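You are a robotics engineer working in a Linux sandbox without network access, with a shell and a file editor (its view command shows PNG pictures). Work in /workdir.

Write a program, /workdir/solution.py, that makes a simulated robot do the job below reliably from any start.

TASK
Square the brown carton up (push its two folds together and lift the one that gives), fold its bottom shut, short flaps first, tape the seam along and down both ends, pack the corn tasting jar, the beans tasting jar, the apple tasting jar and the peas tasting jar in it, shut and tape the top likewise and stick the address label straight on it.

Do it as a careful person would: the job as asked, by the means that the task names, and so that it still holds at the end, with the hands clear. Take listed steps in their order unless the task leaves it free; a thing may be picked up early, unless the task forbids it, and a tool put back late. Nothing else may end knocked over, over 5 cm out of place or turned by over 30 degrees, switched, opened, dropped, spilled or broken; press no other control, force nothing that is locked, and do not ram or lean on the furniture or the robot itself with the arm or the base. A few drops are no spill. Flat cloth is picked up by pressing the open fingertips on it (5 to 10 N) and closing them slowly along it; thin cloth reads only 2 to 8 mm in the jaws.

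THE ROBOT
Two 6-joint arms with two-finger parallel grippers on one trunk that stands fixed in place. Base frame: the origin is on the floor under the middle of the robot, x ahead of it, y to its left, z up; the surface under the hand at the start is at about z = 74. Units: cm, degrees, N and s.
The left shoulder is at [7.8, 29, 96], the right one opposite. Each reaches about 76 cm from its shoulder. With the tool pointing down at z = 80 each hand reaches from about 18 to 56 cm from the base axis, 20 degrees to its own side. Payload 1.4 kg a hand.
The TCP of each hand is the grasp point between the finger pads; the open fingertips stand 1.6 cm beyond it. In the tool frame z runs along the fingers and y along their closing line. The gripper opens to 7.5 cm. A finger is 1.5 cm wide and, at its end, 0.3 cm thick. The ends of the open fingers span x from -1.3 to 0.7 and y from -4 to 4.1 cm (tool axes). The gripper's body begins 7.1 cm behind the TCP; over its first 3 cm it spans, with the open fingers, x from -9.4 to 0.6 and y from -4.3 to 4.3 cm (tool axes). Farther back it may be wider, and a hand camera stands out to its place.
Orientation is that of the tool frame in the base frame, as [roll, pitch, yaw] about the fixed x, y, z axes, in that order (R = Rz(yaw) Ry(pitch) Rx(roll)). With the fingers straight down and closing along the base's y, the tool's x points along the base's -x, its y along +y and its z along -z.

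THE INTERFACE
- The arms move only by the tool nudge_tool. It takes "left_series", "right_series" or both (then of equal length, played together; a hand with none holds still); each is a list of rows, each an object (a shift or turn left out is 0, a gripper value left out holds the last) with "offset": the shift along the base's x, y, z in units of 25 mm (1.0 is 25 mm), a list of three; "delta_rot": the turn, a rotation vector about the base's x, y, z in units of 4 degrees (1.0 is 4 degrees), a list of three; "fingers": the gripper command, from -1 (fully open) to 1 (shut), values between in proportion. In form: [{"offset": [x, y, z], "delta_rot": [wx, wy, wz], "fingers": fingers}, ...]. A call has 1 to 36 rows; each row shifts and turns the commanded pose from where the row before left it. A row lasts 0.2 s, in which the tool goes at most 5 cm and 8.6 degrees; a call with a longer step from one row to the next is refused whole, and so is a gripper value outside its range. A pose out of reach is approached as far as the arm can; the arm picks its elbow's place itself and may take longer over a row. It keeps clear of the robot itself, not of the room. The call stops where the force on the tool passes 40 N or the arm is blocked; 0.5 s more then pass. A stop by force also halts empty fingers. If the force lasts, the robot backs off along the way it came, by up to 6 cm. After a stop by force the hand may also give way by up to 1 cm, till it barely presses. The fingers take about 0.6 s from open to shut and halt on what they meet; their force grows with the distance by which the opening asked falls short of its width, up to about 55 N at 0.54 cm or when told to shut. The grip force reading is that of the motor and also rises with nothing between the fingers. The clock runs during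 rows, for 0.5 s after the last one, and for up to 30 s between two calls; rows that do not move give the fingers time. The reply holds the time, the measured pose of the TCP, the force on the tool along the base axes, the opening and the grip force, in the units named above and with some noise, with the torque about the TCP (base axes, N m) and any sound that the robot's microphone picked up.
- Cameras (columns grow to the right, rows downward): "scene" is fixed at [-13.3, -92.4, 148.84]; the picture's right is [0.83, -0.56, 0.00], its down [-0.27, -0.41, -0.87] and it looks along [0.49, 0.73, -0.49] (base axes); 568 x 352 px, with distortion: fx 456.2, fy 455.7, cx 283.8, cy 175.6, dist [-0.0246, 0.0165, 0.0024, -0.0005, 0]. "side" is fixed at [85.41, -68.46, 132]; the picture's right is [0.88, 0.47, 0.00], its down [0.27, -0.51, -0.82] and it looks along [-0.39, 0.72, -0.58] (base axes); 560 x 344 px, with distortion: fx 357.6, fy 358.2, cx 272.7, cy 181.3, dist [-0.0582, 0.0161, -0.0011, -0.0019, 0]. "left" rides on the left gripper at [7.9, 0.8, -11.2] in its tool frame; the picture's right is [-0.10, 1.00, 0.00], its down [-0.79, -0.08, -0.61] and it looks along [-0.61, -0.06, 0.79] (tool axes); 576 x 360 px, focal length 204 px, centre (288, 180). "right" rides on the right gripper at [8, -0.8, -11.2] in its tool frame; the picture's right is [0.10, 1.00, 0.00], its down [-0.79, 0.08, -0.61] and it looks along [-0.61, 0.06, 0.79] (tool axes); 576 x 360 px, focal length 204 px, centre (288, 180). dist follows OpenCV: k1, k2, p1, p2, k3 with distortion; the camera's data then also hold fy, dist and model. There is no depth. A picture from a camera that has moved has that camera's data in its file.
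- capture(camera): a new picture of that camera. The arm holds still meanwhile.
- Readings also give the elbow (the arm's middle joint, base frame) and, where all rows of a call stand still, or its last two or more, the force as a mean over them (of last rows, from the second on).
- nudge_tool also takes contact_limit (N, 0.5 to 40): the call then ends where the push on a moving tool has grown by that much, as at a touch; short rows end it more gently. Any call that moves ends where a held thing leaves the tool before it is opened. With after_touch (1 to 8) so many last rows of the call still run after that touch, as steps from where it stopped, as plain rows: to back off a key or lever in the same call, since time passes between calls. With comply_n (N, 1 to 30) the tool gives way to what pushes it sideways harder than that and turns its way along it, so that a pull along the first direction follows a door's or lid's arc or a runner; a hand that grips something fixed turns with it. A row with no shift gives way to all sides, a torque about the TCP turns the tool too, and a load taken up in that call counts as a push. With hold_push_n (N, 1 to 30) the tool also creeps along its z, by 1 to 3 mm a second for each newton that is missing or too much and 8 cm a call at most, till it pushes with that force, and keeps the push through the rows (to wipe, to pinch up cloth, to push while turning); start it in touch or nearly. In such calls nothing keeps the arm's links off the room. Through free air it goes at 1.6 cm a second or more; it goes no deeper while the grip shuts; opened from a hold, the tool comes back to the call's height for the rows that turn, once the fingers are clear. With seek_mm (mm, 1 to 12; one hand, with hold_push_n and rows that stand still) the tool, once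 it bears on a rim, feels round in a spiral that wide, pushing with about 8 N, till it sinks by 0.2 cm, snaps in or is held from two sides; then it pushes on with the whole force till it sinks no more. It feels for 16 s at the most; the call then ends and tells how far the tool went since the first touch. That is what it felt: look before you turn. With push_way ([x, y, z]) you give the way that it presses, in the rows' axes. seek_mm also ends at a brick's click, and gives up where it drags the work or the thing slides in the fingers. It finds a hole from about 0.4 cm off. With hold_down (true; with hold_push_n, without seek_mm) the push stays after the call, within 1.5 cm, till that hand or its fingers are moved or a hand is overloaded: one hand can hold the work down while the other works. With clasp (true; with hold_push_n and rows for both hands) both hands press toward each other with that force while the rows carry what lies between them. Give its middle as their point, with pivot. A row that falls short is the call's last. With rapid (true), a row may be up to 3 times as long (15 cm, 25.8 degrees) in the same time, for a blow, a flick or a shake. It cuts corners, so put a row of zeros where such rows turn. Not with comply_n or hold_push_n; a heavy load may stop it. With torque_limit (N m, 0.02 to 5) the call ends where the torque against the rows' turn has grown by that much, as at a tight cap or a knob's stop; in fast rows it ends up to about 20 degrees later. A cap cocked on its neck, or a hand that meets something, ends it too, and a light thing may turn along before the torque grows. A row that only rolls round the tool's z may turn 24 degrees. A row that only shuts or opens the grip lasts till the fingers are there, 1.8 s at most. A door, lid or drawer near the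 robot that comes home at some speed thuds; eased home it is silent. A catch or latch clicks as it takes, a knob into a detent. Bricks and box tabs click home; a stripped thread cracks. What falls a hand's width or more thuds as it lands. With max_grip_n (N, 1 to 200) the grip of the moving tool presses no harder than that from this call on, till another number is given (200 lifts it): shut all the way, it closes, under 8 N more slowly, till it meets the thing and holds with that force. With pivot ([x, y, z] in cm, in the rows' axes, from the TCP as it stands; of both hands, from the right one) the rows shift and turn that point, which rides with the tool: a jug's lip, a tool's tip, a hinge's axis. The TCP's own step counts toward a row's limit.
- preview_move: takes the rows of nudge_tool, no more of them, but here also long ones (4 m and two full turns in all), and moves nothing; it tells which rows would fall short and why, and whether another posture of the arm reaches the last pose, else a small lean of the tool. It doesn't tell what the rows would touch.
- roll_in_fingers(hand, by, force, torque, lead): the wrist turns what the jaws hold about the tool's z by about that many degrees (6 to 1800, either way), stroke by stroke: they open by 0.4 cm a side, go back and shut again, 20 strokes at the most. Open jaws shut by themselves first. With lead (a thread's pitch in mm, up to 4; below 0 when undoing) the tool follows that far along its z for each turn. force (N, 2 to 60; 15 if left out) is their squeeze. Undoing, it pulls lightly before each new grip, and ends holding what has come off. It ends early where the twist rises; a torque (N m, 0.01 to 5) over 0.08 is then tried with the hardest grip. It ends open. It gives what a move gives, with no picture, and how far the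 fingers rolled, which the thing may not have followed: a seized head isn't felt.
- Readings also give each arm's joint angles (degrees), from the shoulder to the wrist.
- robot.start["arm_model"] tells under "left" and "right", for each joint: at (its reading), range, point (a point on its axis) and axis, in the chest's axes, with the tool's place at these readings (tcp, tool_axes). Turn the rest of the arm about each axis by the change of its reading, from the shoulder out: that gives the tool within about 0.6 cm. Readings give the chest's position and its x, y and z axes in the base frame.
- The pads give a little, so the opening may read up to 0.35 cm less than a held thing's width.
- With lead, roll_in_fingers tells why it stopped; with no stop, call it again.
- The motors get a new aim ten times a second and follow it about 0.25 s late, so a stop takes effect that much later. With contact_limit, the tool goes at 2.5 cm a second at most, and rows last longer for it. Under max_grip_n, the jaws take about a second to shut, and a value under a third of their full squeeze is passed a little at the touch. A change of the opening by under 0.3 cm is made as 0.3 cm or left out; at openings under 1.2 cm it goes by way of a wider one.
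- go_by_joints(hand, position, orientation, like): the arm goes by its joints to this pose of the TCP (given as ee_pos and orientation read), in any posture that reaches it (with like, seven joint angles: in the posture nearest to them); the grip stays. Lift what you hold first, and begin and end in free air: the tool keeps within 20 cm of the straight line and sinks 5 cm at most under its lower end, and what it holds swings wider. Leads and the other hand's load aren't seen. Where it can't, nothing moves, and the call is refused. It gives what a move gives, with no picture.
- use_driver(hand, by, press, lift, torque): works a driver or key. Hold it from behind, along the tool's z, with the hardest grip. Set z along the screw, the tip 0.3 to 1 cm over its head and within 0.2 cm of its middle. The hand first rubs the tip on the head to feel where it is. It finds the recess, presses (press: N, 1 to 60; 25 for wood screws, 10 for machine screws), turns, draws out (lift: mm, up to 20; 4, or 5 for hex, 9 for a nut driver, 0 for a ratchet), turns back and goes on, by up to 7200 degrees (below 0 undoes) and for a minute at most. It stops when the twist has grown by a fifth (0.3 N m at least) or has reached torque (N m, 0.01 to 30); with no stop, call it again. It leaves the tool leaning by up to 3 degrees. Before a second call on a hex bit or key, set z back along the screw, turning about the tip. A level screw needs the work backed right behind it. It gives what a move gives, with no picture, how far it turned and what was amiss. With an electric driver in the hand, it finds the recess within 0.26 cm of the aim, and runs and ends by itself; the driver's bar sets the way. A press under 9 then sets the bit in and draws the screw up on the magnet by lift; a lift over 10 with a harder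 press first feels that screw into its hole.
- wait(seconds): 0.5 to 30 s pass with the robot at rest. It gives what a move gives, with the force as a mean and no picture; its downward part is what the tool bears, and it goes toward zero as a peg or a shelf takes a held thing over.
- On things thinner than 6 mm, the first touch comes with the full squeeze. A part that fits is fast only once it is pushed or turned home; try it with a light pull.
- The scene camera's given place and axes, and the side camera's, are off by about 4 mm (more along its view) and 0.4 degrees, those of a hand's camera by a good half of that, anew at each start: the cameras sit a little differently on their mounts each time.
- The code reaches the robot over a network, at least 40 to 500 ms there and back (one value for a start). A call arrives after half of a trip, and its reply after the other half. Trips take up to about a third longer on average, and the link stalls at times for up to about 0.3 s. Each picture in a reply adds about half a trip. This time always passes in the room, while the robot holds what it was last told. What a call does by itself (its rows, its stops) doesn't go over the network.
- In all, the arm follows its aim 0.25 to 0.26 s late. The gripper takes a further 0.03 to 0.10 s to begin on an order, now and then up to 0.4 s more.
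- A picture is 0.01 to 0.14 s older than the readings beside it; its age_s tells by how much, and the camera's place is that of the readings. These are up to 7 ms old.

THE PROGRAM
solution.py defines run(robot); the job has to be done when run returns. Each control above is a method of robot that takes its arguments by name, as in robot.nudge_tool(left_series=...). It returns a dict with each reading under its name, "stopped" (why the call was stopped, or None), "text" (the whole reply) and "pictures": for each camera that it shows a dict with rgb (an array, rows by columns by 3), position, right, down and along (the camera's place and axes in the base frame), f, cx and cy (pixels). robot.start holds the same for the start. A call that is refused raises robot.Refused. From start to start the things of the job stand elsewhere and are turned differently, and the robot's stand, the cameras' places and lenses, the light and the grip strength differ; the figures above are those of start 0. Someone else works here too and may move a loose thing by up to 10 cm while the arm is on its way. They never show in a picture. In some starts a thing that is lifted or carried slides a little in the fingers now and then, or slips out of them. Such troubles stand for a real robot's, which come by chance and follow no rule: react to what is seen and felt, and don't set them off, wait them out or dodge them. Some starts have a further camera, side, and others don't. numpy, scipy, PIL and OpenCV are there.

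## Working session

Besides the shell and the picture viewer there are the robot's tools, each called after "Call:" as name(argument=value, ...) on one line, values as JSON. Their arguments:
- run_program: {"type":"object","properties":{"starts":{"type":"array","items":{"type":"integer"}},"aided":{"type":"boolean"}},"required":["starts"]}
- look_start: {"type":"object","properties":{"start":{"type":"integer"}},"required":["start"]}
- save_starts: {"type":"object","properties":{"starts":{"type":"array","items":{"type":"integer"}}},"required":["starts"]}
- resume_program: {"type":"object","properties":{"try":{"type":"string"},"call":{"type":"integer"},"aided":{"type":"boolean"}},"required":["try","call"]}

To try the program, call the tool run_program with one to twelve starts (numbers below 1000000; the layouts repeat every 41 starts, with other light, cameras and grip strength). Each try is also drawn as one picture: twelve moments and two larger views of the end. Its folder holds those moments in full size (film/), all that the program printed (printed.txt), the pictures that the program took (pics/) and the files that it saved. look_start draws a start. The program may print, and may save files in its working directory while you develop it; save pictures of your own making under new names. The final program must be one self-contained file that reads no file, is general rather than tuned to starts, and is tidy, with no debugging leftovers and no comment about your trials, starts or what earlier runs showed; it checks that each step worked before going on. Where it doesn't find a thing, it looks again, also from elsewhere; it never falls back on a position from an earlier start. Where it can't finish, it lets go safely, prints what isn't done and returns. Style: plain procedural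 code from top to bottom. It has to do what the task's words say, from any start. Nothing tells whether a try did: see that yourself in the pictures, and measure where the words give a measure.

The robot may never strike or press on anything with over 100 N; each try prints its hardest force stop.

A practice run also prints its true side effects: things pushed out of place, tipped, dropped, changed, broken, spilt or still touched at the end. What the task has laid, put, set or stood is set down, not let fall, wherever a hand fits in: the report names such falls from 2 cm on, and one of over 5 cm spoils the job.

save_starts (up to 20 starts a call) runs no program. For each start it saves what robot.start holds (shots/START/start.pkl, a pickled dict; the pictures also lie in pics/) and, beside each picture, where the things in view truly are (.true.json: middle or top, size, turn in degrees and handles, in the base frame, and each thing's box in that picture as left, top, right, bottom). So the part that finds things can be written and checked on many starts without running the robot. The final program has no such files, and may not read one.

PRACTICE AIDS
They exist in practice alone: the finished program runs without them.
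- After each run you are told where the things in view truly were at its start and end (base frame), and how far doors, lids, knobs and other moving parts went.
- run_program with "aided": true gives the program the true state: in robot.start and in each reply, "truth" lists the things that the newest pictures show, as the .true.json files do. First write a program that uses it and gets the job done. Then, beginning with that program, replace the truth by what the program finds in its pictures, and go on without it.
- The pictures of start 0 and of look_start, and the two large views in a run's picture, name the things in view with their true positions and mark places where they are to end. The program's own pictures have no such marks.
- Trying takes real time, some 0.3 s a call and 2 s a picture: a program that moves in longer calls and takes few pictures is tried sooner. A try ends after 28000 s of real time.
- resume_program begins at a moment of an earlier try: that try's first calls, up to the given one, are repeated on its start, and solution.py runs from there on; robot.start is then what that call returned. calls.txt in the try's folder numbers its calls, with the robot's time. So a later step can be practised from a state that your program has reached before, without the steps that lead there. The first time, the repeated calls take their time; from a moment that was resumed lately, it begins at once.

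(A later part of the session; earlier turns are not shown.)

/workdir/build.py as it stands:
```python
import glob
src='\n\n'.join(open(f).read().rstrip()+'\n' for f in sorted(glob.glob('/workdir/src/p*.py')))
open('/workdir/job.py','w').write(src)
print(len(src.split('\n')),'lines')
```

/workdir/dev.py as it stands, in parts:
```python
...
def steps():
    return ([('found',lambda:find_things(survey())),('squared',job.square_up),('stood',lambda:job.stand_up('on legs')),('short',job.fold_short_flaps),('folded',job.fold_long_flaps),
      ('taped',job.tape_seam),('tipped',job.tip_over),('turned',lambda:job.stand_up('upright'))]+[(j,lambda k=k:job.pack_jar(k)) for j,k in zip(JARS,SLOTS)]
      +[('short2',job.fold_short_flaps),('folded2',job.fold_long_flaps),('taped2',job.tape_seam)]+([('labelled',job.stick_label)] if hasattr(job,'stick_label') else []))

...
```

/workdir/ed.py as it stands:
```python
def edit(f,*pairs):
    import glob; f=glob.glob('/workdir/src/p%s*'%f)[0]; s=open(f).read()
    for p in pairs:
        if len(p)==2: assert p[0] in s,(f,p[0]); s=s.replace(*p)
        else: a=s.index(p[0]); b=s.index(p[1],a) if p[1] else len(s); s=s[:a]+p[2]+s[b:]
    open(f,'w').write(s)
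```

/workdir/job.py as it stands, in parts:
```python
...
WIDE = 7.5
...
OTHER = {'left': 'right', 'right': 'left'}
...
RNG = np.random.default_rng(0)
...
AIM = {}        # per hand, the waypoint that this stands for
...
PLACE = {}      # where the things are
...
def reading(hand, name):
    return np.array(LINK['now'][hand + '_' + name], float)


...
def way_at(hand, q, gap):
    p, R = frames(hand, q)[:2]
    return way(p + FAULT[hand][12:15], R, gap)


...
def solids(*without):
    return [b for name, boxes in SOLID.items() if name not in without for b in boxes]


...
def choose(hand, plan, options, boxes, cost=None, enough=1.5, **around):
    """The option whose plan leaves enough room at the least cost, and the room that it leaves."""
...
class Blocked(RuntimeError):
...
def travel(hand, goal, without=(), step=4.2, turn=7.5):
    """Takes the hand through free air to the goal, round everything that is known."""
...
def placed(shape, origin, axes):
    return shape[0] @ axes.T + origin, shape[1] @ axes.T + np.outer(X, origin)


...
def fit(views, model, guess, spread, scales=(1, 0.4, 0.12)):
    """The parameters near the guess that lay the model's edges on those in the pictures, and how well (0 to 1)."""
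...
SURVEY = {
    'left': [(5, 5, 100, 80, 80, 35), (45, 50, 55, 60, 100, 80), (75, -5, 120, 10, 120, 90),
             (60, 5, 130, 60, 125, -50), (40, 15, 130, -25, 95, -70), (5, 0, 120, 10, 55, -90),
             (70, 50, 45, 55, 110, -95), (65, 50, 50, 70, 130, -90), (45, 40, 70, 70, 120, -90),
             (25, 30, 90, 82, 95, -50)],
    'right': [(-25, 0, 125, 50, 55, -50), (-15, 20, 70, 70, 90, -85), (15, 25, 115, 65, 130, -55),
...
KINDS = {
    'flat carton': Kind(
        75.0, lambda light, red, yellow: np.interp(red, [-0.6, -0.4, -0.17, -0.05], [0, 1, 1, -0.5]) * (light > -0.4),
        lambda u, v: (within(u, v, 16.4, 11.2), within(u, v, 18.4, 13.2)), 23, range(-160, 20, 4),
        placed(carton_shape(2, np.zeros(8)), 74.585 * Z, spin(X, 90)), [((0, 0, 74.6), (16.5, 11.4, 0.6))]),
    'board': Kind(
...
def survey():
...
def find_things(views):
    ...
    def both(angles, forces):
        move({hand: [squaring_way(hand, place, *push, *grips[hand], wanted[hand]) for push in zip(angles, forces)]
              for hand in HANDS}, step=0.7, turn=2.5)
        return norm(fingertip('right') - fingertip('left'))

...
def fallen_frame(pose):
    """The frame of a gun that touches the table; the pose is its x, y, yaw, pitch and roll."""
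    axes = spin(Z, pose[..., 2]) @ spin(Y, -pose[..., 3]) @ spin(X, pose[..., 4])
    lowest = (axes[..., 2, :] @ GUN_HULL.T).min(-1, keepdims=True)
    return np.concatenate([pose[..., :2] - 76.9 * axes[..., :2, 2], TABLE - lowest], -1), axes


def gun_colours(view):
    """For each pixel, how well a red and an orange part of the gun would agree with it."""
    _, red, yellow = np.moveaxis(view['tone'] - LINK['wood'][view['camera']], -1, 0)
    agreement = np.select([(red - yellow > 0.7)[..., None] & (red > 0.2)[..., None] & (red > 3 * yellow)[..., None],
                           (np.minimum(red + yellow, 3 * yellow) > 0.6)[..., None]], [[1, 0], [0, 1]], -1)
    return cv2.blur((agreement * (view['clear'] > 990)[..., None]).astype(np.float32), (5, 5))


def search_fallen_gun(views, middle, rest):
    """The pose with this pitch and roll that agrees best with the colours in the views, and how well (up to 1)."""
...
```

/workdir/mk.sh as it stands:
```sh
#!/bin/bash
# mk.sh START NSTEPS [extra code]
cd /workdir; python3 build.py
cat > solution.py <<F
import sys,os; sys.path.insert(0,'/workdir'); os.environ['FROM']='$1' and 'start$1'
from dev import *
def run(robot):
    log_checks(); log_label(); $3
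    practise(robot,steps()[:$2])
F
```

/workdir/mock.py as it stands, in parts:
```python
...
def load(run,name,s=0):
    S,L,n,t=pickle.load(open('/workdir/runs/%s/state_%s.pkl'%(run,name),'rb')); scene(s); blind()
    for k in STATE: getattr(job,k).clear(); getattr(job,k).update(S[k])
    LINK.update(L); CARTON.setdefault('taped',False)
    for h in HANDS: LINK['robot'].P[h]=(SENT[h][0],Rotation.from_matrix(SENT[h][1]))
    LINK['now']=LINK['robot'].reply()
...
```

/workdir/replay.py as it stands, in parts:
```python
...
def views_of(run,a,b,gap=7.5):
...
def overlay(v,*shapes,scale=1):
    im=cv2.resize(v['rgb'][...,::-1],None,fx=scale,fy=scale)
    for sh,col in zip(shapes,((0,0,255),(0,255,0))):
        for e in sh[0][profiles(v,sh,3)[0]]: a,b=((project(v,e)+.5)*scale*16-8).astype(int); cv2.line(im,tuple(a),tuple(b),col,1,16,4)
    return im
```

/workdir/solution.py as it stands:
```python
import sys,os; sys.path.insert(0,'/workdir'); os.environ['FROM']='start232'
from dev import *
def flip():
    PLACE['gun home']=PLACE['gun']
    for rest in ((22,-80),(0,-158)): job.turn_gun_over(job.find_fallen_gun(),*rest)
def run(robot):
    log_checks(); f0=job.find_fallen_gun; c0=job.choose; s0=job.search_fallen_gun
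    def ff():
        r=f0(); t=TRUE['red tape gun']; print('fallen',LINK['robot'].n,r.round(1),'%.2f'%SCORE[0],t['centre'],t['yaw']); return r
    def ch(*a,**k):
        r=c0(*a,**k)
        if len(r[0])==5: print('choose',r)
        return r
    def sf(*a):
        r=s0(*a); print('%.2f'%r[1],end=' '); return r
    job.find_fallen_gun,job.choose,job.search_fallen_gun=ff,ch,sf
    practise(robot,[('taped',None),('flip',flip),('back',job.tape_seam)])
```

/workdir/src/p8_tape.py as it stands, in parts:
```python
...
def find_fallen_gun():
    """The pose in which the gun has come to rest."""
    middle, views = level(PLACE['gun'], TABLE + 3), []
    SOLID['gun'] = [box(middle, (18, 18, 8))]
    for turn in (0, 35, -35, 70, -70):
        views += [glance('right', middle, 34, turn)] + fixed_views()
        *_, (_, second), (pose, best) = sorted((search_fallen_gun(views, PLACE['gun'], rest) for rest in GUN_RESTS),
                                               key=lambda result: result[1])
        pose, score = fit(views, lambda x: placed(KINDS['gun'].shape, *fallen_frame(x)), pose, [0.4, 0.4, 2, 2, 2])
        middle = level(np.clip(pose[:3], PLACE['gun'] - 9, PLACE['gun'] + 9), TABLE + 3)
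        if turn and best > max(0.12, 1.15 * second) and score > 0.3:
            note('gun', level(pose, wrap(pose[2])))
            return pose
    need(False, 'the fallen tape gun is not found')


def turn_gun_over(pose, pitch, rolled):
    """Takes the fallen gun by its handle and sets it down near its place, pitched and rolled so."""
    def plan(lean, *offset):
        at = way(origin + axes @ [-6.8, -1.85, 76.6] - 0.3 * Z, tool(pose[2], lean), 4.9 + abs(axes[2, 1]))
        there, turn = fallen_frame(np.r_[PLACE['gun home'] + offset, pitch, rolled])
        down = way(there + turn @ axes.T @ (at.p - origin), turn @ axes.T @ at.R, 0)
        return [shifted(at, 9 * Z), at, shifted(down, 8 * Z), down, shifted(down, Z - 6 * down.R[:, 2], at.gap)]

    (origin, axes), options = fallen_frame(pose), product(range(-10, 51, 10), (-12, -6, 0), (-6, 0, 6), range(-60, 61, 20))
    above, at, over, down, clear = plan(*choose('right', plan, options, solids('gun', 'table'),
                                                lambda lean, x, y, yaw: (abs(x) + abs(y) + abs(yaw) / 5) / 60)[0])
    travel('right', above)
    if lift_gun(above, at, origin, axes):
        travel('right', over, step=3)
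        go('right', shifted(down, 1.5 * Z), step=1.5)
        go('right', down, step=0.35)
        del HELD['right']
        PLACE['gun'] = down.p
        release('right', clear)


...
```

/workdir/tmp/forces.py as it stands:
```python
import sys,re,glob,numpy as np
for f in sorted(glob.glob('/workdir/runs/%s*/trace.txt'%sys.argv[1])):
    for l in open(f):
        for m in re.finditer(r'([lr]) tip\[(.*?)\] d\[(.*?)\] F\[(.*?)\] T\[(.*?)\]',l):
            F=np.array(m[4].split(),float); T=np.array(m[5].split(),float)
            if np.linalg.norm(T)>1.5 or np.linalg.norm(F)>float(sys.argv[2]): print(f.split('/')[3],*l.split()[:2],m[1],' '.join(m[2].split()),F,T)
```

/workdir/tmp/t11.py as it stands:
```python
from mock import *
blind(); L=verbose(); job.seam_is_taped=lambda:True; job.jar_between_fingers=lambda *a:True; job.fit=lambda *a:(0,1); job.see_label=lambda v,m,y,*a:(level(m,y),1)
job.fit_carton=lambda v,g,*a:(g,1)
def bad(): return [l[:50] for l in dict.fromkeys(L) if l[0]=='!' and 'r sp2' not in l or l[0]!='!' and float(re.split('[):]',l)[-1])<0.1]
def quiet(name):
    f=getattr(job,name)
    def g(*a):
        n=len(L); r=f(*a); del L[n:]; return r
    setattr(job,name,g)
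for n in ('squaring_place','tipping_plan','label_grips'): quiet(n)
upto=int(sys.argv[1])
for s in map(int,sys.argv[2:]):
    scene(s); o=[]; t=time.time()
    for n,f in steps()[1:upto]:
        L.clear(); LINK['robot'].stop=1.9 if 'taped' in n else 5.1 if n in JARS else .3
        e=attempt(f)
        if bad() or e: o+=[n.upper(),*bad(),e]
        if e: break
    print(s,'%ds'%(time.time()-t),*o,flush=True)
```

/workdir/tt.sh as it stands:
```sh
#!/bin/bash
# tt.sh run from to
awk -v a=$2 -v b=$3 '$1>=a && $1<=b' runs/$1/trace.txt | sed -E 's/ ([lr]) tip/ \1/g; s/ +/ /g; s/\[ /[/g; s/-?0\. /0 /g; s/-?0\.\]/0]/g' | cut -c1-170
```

```bash
cd /workdir && sed -i 's/\[\[1, 0\], \[0, 1\]\], -1)/[[1, 0], [0, 1]], -0.2)/' src/p8_tape.py && python3 build.py && cat > tmp/u3.py <<'E'
from replay import *
import job as J,time
def model(pose): return placed(KINDS['gun'].shape, *J.fallen_frame(pose))
ims=[]
for run,st,sets in (('157_start232','flip',[(319,326),(336,344),(356,364),(356,368),(364,372),(356,376)]),('151_start232','taped',[(272,280),(290,298)])):
    load(run,st); g=PLACE['gun'].copy()
    for a,b in sets:
        V=[v for v in views_of(run,a,b) if v['camera']!='left']; t=time.time()
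        R=[J.search_fallen_gun(V,g+[6,6,0],rest) for rest in J.GUN_RESTS]
        p=max(R,key=lambda r:r[1])[0]; q,s=fit(V,model,p,[0.4,0.4,2,2,2]); print(run,a,len(V),np.round([r[1] for r in R],2),p.round(1),q.round(1),round(s,2),'%.1fs'%(time.time()-t))
        if (a,b)==(356,364): ims=[cv2.resize(overlay(v,model(q)),(576,360)) for v in V]
cv2.imwrite('tmp/a.png',np.vstack([np.hstack(ims[:3]),np.hstack(ims[3:6])]))
E
./py tmp/u3.py
```

```text
2465 lines
157_start232 319 6 [0.69 0.47 0.51 0.5 ] [ 46.2 -48.6 -52.1   0.    0. ] [ 46.2 -48.6 -51.5  -0.5   1.5] 0.55 2.4s
157_start232 336 6 [0.41 0.51 0.4  0.6 ] [ 45.6 -50.6   4.6  22.  -90. ] [ 45.7 -50.6   6.   21.9 -88.7] 0.42 2.7s
157_start232 356 6 [0.34 0.28 0.44 0.29] [ 43.5 -48.8   3.3   0.  180. ] [ 43.6 -48.8   3.2   2.4 179.4] 0.34 2.4s
157_start232 356 9 [0.34 0.27 0.42 0.28] [ 43.6 -48.7   3.1   0.  180. ] [ 43.5 -48.7   3.6   2.  178.9] 0.32 3.5s
157_start232 364 7 [0.32 0.26 0.4  0.28] [ 43.5 -48.4   2.8   0.  180. ] [ 43.5 -48.4   2.9   2.6 179.4] 0.31 2.8s
157_start232 356 15 [0.32 0.27 0.39 0.28] [ 43.4 -48.5   3.    0.  180. ] [ 43.5 -48.6   3.9   2.4 180.7] 0.31 6.1s
151_start232 272 6 [0.39 0.46 0.38 0.57] [ 43.6 -39.2  36.8  22.  -90. ] [ 43.2 -39.4  37.8  22.3 -90. ] 0.41 2.2s
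151_start232 290 6 [0.67 0.44 0.5  0.47] [ 41.2 -49.3 -43.6   0.    0. ] [ 41.1 -49.3 -43.4  -0.2   2.1] 0.55 2.4s
```

View /workdir/tmp/a.png

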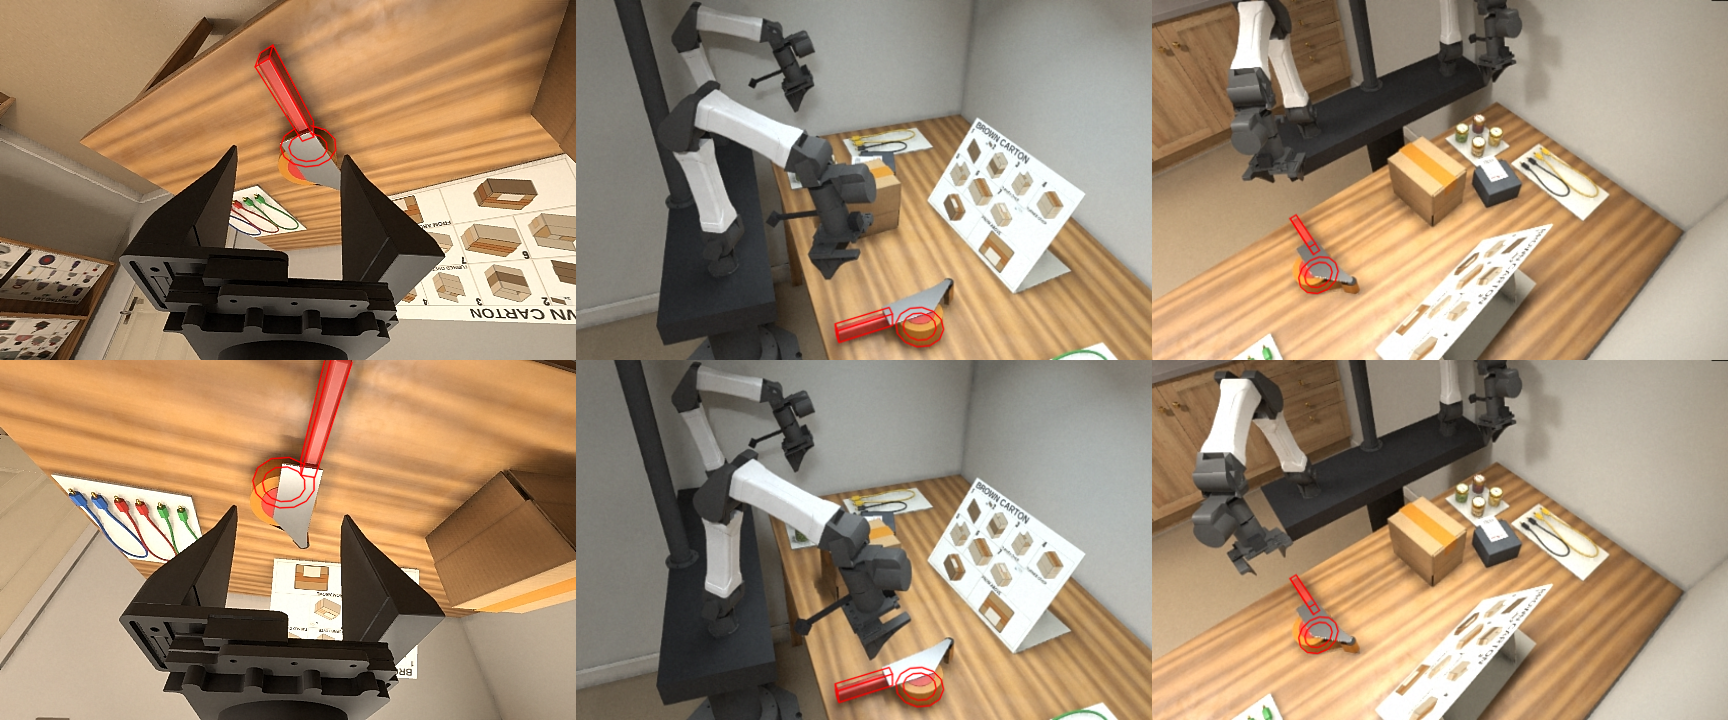

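```bash
cd /workdir && sed -i 's/best > max(0.12, 1.15 \* second) and score > 0.3/best > max(0.2, 1.12 * second) and score > 0.25/; s/product(range(-10, 51, 10), (-12, -6, 0)/product(range(20, 51, 10), (-12, -6, 0)/' src/p8_tape.py && python3 build.py
```

```text
2465 lines
```

Call:
resume_program(try="157_start232", call=355, aided=true)

```text
start 232: the program ran to its end; ended at 681 s after 66 calls; force stops 0; side effects: none; picture: runs/158_start232/film.png
truly, at the start (base frame, cm): brown carton middle [44.5, -13.0, 74.2], turned -109.0 degrees; corn tasting jar middle [40.3, 25.3, 77.9], turned -180.0 degrees; brown carton inside top [40.7, -11.7, 81.1], turned -109.0 degrees; beans tasting jar middle [31.3, 25.2, 77.9], turned -180.0 degrees; apple tasting jar middle [40.4, 16.7, 77.9], turned -180.0 degrees; peas tasting jar middle [31.4, 16.6, 77.9], turned -180.0 degrees; address label middle [52.4, 11.5, 81.5], turned -105.0 degrees; tasting jar board middle [35.8, 20.9, 74.4], turned -180.0 degrees; brown carton left bottom flap middle [38.2, -7.9, 74.8], turned to 0.0 degrees (shut 90.0, open 0.0); brown carton front bottom flap middle [36.9, -10.3, 74.2], turned to 0.0 degrees (shut 90.0, open 0.0); brown carton left wall middle [45.4, -10.4, 74.8], turned to 2.0 degrees (shut 90.0, open 0.0); brown carton back bottom flap middle [32.4, -23.1, 75.0], turned to 0.0 degrees (shut 90.0, open 0.0); brown carton right bottom flap middle [31.8, -25.8, 74.4], turned to -0.0 degrees (shut 90.0, open 0.0); brown carton back wall middle [39.9, -25.7, 75.0], turned to 178.0 degrees (shut 90.0, open 0.0); brown carton left top flap middle [52.6, -13.0, 74.8], turned to 0.0 degrees (shut 90.0, open 0.0); brown carton front top flap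 middle [52.0, -15.7, 74.2], turned to 0.0 degrees (shut 90.0, open 0.0)
truly, at the end (base frame, cm): brown carton middle [43.5, -2.2, 85.4], turned -173.0 degrees; corn tasting jar middle [40.3, 25.3, 77.9], turned -180.0 degrees; brown carton inside top [44.3, -9.1, 89.4], turned -173.0 degrees; beans tasting jar middle [31.3, 25.2, 77.9], turned -180.0 degrees; apple tasting jar middle [40.4, 16.7, 77.9], turned -180.0 degrees; peas tasting jar middle [31.4, 16.6, 77.9], turned -180.0 degrees; address label middle [52.4, 11.5, 81.5], turned -105.0 degrees; brown carton right bottom flap middle [38.1, -9.9, 89.6], turned to 90.0 degrees (shut 90.0, open 0.0); brown carton right wall middle [34.7, -10.3, 85.4], turned to 89.8 degrees (shut 90.0, open 0.0); brown carton back bottom flap middle [44.7, -12.6, 89.9], turned to 90.3 degrees (shut 90.0, open 0.0); brown carton front bottom flap middle [43.9, -5.6, 89.9], turned to 90.4 degrees (shut 90.0, open 0.0); brown carton back wall middle [45.2, -16.0, 85.4], turned to 90.2 degrees (shut 90.0, open 0.0); brown carton left bottom flap middle [50.5, -8.3, 89.6], turned to 90.0 degrees (shut 90.0, open 0.0); brown carton right top flap middle [34.7, -10.3, 77.8], turned to 0.0 degrees (shut 90.0, open 0.0); tasting jar board middle [35.8, 20.9, 74.4], turned -180.0 degrees; brown carton back top flap middle [45.2, -15.9, 77.4], turned to 1.5 degrees (shut 90.0, open 0.0)
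truly, parts that move: brown carton left bottom flap turns from 90 (shut) to 0 (open) degrees: 0 at the start, 0 to 90 on the way, 90 at the end; brown carton front bottom flap turns from 90 (shut) to 0 (open) degrees: 0 at the start, 0 to 90.4 on the way, 90.4 at the end; brown carton left wall turns from 90 (shut) to 0 (open) degrees: 2 at the start, 2 to 2 on the way, 2 at the end; brown carton back bottom flap turns from 90 (shut) to 0 (open) degrees: 0 at the start, 0 to 90.3 on the way, 90.3 at the end; brown carton right bottom flap turns from 90 (shut) to 0 (open) degrees: -0 at the start, -0 to 90 on the way, 90 at the end; brown carton back wall turns from 90 (shut) to 0 (open) degrees: 178 at the start, 90.2 to 178 on the way, 90.2 at the end; brown carton left top flap turns from 90 (shut) to 0 (open) degrees: 0 at the start, 0 to 0 on the way, 0 at the end; brown carton front top flap turns from 90 (shut) to 0 (open) degrees: 0 at the start, 0 to 0 on the way, 0 at the end
done
```

```bash
cd /workdir && cut -c1-200 runs/158*/log.txt; ./py tmp/forces.py 158 12
```

```text
0.37 0.28 0.46 0.30 0.35 0.28 0.45 0.30 fallen 364 [ 43.5 -48.8   3.2   1.2 177.4] 0.34 [43.6, -48.9, 76.7] 2.0
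  NOTE 374 right: row 3 (row 3: joint 5 at its end (1 is at the shoulder); short by 0.7 cm and 0.0 degrees)
0.41 0.47 0.45 0.60 0.39 0.46 0.43 0.60 fallen 382 [ 45.5 -48.8 294.6  21.9 -91.5] 0.38 [45.4, -49.3, 78.9] -62.0
0.66 0.42 0.49 0.46 0.66 0.42 0.49 0.46 fallen 400 [ 42.7 -51.1 -36.4   0.6   1.8] 0.52 [42.7, -51.5, 76.9] -36.0
inhand 409 0.56 [ 0.1 -0.1  0.2] True
inhand 411 0.49 [ 0.1 -0.1  0.1] True
see 0.45 n420 t679 est 44.0 -8.7 y6 s90 90 90 90 90 | true d0.3 -0.4 0.1 r0 0 1 s89 90 90 90 90
shown [1.65 1.54 1.44 1.41 1.4  1.36]
shown [1.3  1.28 1.21 1.23 1.21 1.29]
== back n421 t680
```

```bash
cd /workdir && cat > tmp/e7.py <<'E'
from ed import edit
edit(5,("    span = both([2, 2], [8, 9])\n","    span = both([2, 2], [8, 9])\n    wanted['left'] += 0.025 * np.clip(reading('left', 'force')[2] - 11, 0, 10)\n"))
edit(4,("def survey():\n","def survey(scatter=0):\n    \"\"\"Pictures of the whole table, taken from joint angles that are scattered by so many degrees.\"\"\"\n"),
("""        for q in SURVEY[hand]:
            travel(hand, way_at(hand, np.array(q, float), WIDE))
""","""        for angles in SURVEY[hand]:
            options = product(angles + RNG.normal(0, scatter, (12, 6)))
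            (q,), _ = choose(hand, lambda q: [way_at(hand, q, WIDE)], options, solids(), other=[AIM[OTHER[hand]]])
            travel(hand, way_at(hand, q, WIDE))
"""),
("def on_table(points):",'''def look_round():
    """Finds the things; if one does not show, it looks again from other places."""
    for scatter in (0, 6, 10):
        try:
            return find_things(survey(scatter))
        except Missing as trouble:
            last = trouble
    raise last


def on_table(points):'''),
("'the %s is not found' % kind)","'the %s is not found' % kind, Missing)"),
("'a jar is not found')","'a jar is not found', Missing)"),
("'the back of the table is not seen')","'the back of the table is not seen', Missing)"))
edit(1,("def need(condition",'''class Missing(RuntimeError):
    """The pictures do not show a thing."""


def need(condition'''))
edit('b',("lambda: find_things(survey()))","look_round)"))
E
./py tmp/e7.py; sed -i "s/('found',lambda:find_things(survey()))/('found',job.look_round)/" dev.py; ./mk.sh 235 2
```

```text
2483 lines
```

Call:
resume_program(try="148_start235", call=46, aided=true)

```text
start 235: the program ran to its end; ended at 160 s after 40 calls; force stops 0; side effects: none; picture: runs/159_start235/film.png
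truly, at the start (base frame, cm): brown carton middle [34.2, -11.2, 74.2], turned -40.0 degrees; corn tasting jar middle [22.2, 22.6, 77.9], turned -82.0 degrees; brown carton inside top [31.7, -14.2, 81.1], turned -40.0 degrees; beans tasting jar middle [23.4, 13.7, 77.9], turned -82.0 degrees; apple tasting jar middle [30.7, 23.8, 77.9], turned -82.0 degrees; peas tasting jar middle [32.0, 14.9, 77.9], turned -82.0 degrees; address label middle [43.2, 17.4, 81.5], turned -99.0 degrees; brown carton left wall middle [32.1, -9.4, 74.8], turned to 2.0 degrees (shut 90.0, open 0.0); brown carton left top flap middle [37.0, -3.5, 74.8], turned to 0.0 degrees (shut 90.0, open 0.0); tasting jar board middle [27.1, 18.7, 74.4], turned -82.0 degrees; brown carton left bottom flap middle [27.2, -15.2, 74.8], turned to 0.0 degrees (shut 90.0, open 0.0); label feeder middle [46.5, 16.9, 77.7], turned -99.0 degrees; brown carton front top flap middle [39.4, -5.0, 74.2], turned to 0.0 degrees (shut 90.0, open 0.0); black hose plug middle [47.4, 33.1, 75.6], turned -34.0 degrees; brown carton front bottom flap middle [29.1, -17.3, 74.2], turned to 0.0 degrees (shut 90.0, open 0.0); black hose plug middle [47.2, 36.9, 75.6], turned 39.0 degrees
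truly, at the end (base frame, cm): brown carton middle [40.4, -14.1, 74.2], turned -64.0 degrees; corn tasting jar middle [22.2, 22.6, 77.9], turned -82.0 degrees; brown carton inside top [36.8, -15.8, 81.1], turned -64.0 degrees; beans tasting jar middle [23.4, 13.7, 77.9], turned -82.0 degrees; apple tasting jar middle [30.7, 23.8, 77.9], turned -82.0 degrees; peas tasting jar middle [32.0, 14.9, 77.9], turned -82.0 degrees; address label middle [43.2, 17.4, 81.5], turned -99.0 degrees; brown carton back bottom flap middle [32.9, -17.1, 88.0], turned to 0.0 degrees (shut 90.0, open 0.0); brown carton back wall middle [40.2, -13.7, 88.0], turned to 87.9 degrees (shut 90.0, open 0.0); brown carton left bottom flap middle [29.2, -8.4, 81.1], turned to -0.0 degrees (shut 90.0, open 0.0); brown carton back top flap middle [47.4, -10.2, 88.0], turned to 0.0 degrees (shut 90.0, open 0.0); brown carton left wall middle [36.1, -5.1, 81.1], turned to 92.1 degrees (shut 90.0, open 0.0); brown carton right bottom flap middle [37.6, -25.9, 81.1], turned to -0.0 degrees (shut 90.0, open 0.0); brown carton right wall middle [44.5, -22.6, 81.1], turned to 92.1 degrees (shut 90.0, open 0.0); brown carton front bottom flap middle [33.2, -17.6, 74.2], turned to 0.1 degrees (shut 90.0, open 0.0); brown carton left top flap middle [43.0, -1.9, 81.1], turned to -0.0 degrees (shut 90.0, open 0.0)
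truly, parts that move: brown carton left wall turns from 90 (shut) to 0 (open) degrees: 2 at the start, 2 to 135 on the way, 92.1 at the end; brown carton left top flap turns from 90 (shut) to 0 (open) degrees: 0 at the start, 0 to 0 on the way, -0 at the end; brown carton left bottom flap turns from 90 (shut) to 0 (open) degrees: 0 at the start, 0 to 0 on the way, -0 at the end; brown carton front top flap turns from 90 (shut) to 0 (open) degrees: 0 at the start, 0 to 0 on the way, 0 at the end; brown carton front bottom flap turns from 90 (shut) to 0 (open) degrees: 0 at the start, 0 to 0.1 on the way, 0.1 at the end; brown carton back bottom flap turns from 90 (shut) to 0 (open) degrees: 0 at the start, 0 to 0 on the way, 0 at the end; brown carton back wall turns from 90 (shut) to 0 (open) degrees: 178 at the start, 45 to 178 on the way, 87.9 at the end; brown carton back top flap turns from 90 (shut) to 0 (open) degrees: 0 at the start, 0 to 0 on the way, 0 at the end
done
```

```bash
cd /workdir && cut -c1-200 runs/159*/log.txt; ./tt.sh 159_start235 66 80; cat src/pa_label.py
```

```text
see 0.50 n85 t157 est 40.4 -14.1 y-64 s93 0 -2 1 -2 | true d-0.1 0.2 0.0 r0 0 0 s92 0 0 0 0
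== squared n86 t159
66 travel r[48.6 -30.6 80.3] d[0 0 0.2] F[-2 0 0] T[0 0 0] w4.0
67 raise_walls l[34.4 -0.8 75.2] d[0 -0.1 0 ] F[-1 1 2] T[0 0 0] w0.0 r[48.3 -30 76.2] d[0.2 0 0 ] F[-1 0 0] T[0 0 0] w4.0
68 raise_walls l[34.2 -0.6 74.3] d[-0.2 0.1 0.4] F[-6 14 27] T[0 0 0] w0.0 r[48.3 -30 75. ] d[0.1 0 0.1] F[3 -1 5] T[-0.1 -0.1 0 ] w4.0
69 raise_walls l[34.2 -0.6 74.3] d[0 0 0] F[-1 5 9] T[0 0 0] w0.0 r[48.3 -30 75. ] d[0 0 0] F[-2 -1 4] T[0 0 0] w4.0
70 raise_walls r[48.2 -30 75.6] d[0 0 0.1] F[-3 0 1] T[0 0 0] w4.0
71 raise_walls r[47.6 -28.7 75.4] d[0.1 -0.1 -0.1] F[1 0 0] T[0 0 0] w4.0
72 raise_walls l[34. -0.5 74.1] d[-0.3 0.3 0.1] F[-7 17 20] T[0.2 0.1 0 ] w0.0 r[47.3 -28.4 75.4] d[0.1 0.1 -0.1] F[0 -6 0] T[-0.1 -0.1 0 ] w4.0
73 raise_walls l[33.9 -0.3 73.9] d[-0.5 0.6 -0.3] F[-11 20 9] T[0.2 0.2 0 ] w0.0 r[47.8 -28.4 76.4] d[0.7 -0.3 -0.7] F[7 -18 1] T[-0.4 -0.2 0 ] w4.1
74 raise_walls l[34.1 -0.6 74.2] d[-0.1 0.1 -0.1] F[-4 7 6] T[0.1 0.1 0.1] w0.0 r[46.1 -26.3 83.2] d[0.2 -0.6 -0.5] F[5 -6 2] T[-0.2 -0.1 0.1] w4.0
75 raise_walls l[35.4 -2.9 74.9] d[-0.6 1.3 -0.9] F[-3 6 -1] T[0.1 0.1 0 ] w0.0 r[42.7 -19. 88.1] d[0 -0.2 0.3] F[1 -4 25] T[-0.4 -0.2 0 ] w4.0
76 overbend l[34.8 -2. 75.2] d[-0.1 -0.2 0 ] F[-1 1 -1] T[0 0 0] w0.0
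77 overbend l[34.4 -0.9 83.1] d[0 0 -0.1] F[0 -1 -1] T[0 0 0] w0.0
78 travel l[32.8 27.3 96. ] d[-0.2 0.1 -0.2] F[-1 0 -1] T[0 0 0] w0.0
79 overbend r[39. -10.9 84.5] d[0 0.1 0.7] F[0 -2 16] T[-0.4 -0.2 0.1] w4.0
# ---------------------------------------------------------------- labelling

LABEL = block((0, 0, 0), (5, 3, 0.01))
DROOP = 8       # by so much a pinched label hangs below the line of the fingers


def label_spot():
    """Where the label belongs, as (x, y, yaw): on the left half of the top, along the seam."""
    return CARTON['state'][:3] + 3.3 * heading(CARTON['state'][2] + 90)


def label_way(tip, yaw, tilt, skew, roll, gap=0):
    """The left hand with its fingertips above and below the near end of a label that slopes down by tilt."""
    R = spin(Z, yaw) @ spin(Y, tilt) @ tool(skew, 90, roll)
    return way(tip - R @ [-0.3, 0, 1.6], R, gap)


def peeling_ways(*grip):
    yaw = PLACE['label'][2]
    at = label_way(level(PLACE['label'], 81.8) - 3.4 * heading(yaw), yaw, *grip, 4)
    lifted = [shifted(at, up * Z - back * heading(yaw), 0) for back, up in ((2, 2), (4, 6), (4, 11))]
    return [shifted(at, -5 * at.R[:, 2]), at] + lifted


def laying_ways(place, tilt, *grip):
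    """The way from above the place, down about the label's far edge till it lies there, and out from under it."""
    ex, far_edge = heading(place[2]), level(place, carton_top()[2]) + 5 * heading(place[2])
    laid = [label_way(far_edge + 8.35 * (np.sin(slope) * Z - np.cos(slope) * ex), place[2], tilt, *grip)
            for slope in np.linspace(tilt + DROOP, 6, 4) * DEG]
    clear = [shifted(laid[-1], up * Z - back * ex, 1.3) for back, up in ((0, 0.4), (3.5, 0.6), (5, 5))]
    return [label_way(far_edge - 8.35 * ex + 9 * Z, place[2], tilt - 20, *grip), shifted(laid[0], 1.5 * Z)] + laid + clear


def label_grips():
    """How the left hand is to be held (tilt, skew, roll) at the feeder and over the carton."""
    found = []
    for grip in product(range(-60, 31, 15), (90, -90)):
        peel, peel_room = choose('left', peeling_ways, [(tilt, *grip) for tilt in range(15, 61, 5)], solids('label'),
                                 lambda tilt, *_: (tilt / 45) ** 2, near=[SOLID['label']])
        lay, lay_room = choose('left', lambda *grip: laying_ways(label_spot(), *grip),
                               [(tilt, *grip) for tilt in range(20, 41, 5)], solids('carton'),
                               lambda tilt, *_: tilt / 60, near=[SOLID['carton']])
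        found.append((min(peel_room, lay_room, 1) - abs(grip[0]) / 60 - (peel[0] / 60) ** 2, peel, lay))
    return max(found)[1:]


def see_label(views, middle, yaw, slope, loose):
    """Where (x, y, yaw) the label is that should be there and slope so, and how well it is seen."""
    def model(x):
        return placed(LABEL, x[:3], spin(Z, x[3]) @ spin(Y, x[4]) @ spin(X, x[5]))

    x, score = fit(views, model, np.r_[middle, yaw, slope, 0], [0.5, 0.5, 0.5 * loose, 4, 5 * loose, 6 * loose])
    return level(x, x[3]), score


def fetch_label():
    """Peels the label off and holds it over the carton; returns the ways that lay it there."""
    for _ in range(3):
        _, at, *lifted = approach('left', lambda: peeling_ways(*label_grips()[0]), lambda hand: look_again('label', hand))
        peel, grip = label_grips()
        feeder = shape_at('label', PLACE['label'])
        off = fit([look('left')], lambda x: placed(feeder, x, np.eye(3)), np.zeros(3), [0.8] * 3, (1, 0.3))[0]
        go('left', shifted(at, off), step=1)
        set_jaws('left', 0, 5, max_grip_n=200)
        go('left', *[shifted(w, off) for w in lifted], step=0.6)
        free_end = spin(Z, PLACE['label'][2]) @ spin(Y, peel[0] + DROOP) @ (7.5 * X)
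        hold('left', at, 0, at.p, [at.p + free_end], 2.7)
        aimed, slope = label_spot(), grip[0] - 20 + DROOP
        travel('left', laying_ways(aimed, *grip)[0], step=3)
        middle = AIM['left'].p + AIM['left'].R @ [-0.3, 0, 1.6] + spin(Z, aimed[2]) @ spin(Y, slope) @ (3.2 * X)
        del HELD['left']
        SOLID['held label'] = [box(middle, [5, 3, 2], spin(Z, aimed[2]))]
        views = [glance('right', middle, 24, turn) for turn in (0, 50)] + fixed_views()
        del SOLID['held label']
        seen, score = see_label(views, middle, aimed[2], slope, 1)
        if score > 0.3:
            see_carton(None, 0.7, 1, views)
            return laying_ways(label_spot() - seen + level(middle, aimed[2]), *grip)[1:]
    need(False, 'the label is not gripped')


def rubbing_ways(start, end, gap, turns, left):
    """The right hand's way down on the label, along it and up, clear of these waypoints of the left."""
    def plan(turn, lean):
        R = tool(place[2] + turn, lean)
        spots = [level(place, carton_top()[2]) + along * heading(place[2]) for along in (start, end)]
        first, last = (way(spot - R @ [0.6, 0, 1.6], R, gap, -9 * Z, spot) for spot in spots)
        return [shifted(first, 4 * Z), shifted(first, 0.7 * Z), first, last, shifted(last, 0.7 * Z), shifted(last, 4 * Z)]

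    place = label_spot()
    return plan(*choose('right', plan, product(turns, range(15, 56, 5)), others(),
                        lambda turn, lean: (abs(turn) + abs(lean - 50)) / 100, near=[SOLID['carton']], other=left)[0])


def stick_label():
    *laid, opened, out, clear = fetch_label()
    go('left', *laid, step=0.4)
    above, *pressed, _, _ = rubbing_ways(3, 2, 2.5, range(0, 106, 15), [laid[-1]] * 3 + [out, clear, clear])
    travel('right', above)
    go('right', *pressed, step=0.6)
    go('left', opened, opened, opened, out, step=0.4)
    go('left', clear, step=1)
    go('right', shifted(pressed[-1], 0.7 * Z), above, step=1)
    park('left')
    for gap, start, end in ((3.6, 2, -4.4), (3.6, 4.4, -1), (1.2, 4.4, -4.4)):
        ways = rubbing_ways(start, end, gap, (0, 15), [AIM['left']])
        travel('right', ways[0])
        go('right', *ways[1:], step=0.5)
    views = [glance('right', carton_top(), 24)] + fixed_views()
    see_carton('right', 0.7, 1, views)
    aimed = label_spot()
    seen, score = see_label(views, level(aimed, carton_top()[2]), aimed[2], 0, 0)
    need(score > 0.3 and (np.abs(seen - aimed) < [1.5, 1.5, 6]).all(), 'the label does not lie straight on the carton')
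```

```bash
cd /workdir && python3 build.py && (./py tmp/t11.py 99 5 2>&1 | tail -3) && cp job.py solution.py && cp job.py tmp/job_160.py && python3 -m pyflakes solution.py 2>&1 | head
```

```text
2483 lines
5 19s
python3.13: No module named pyflakes
```

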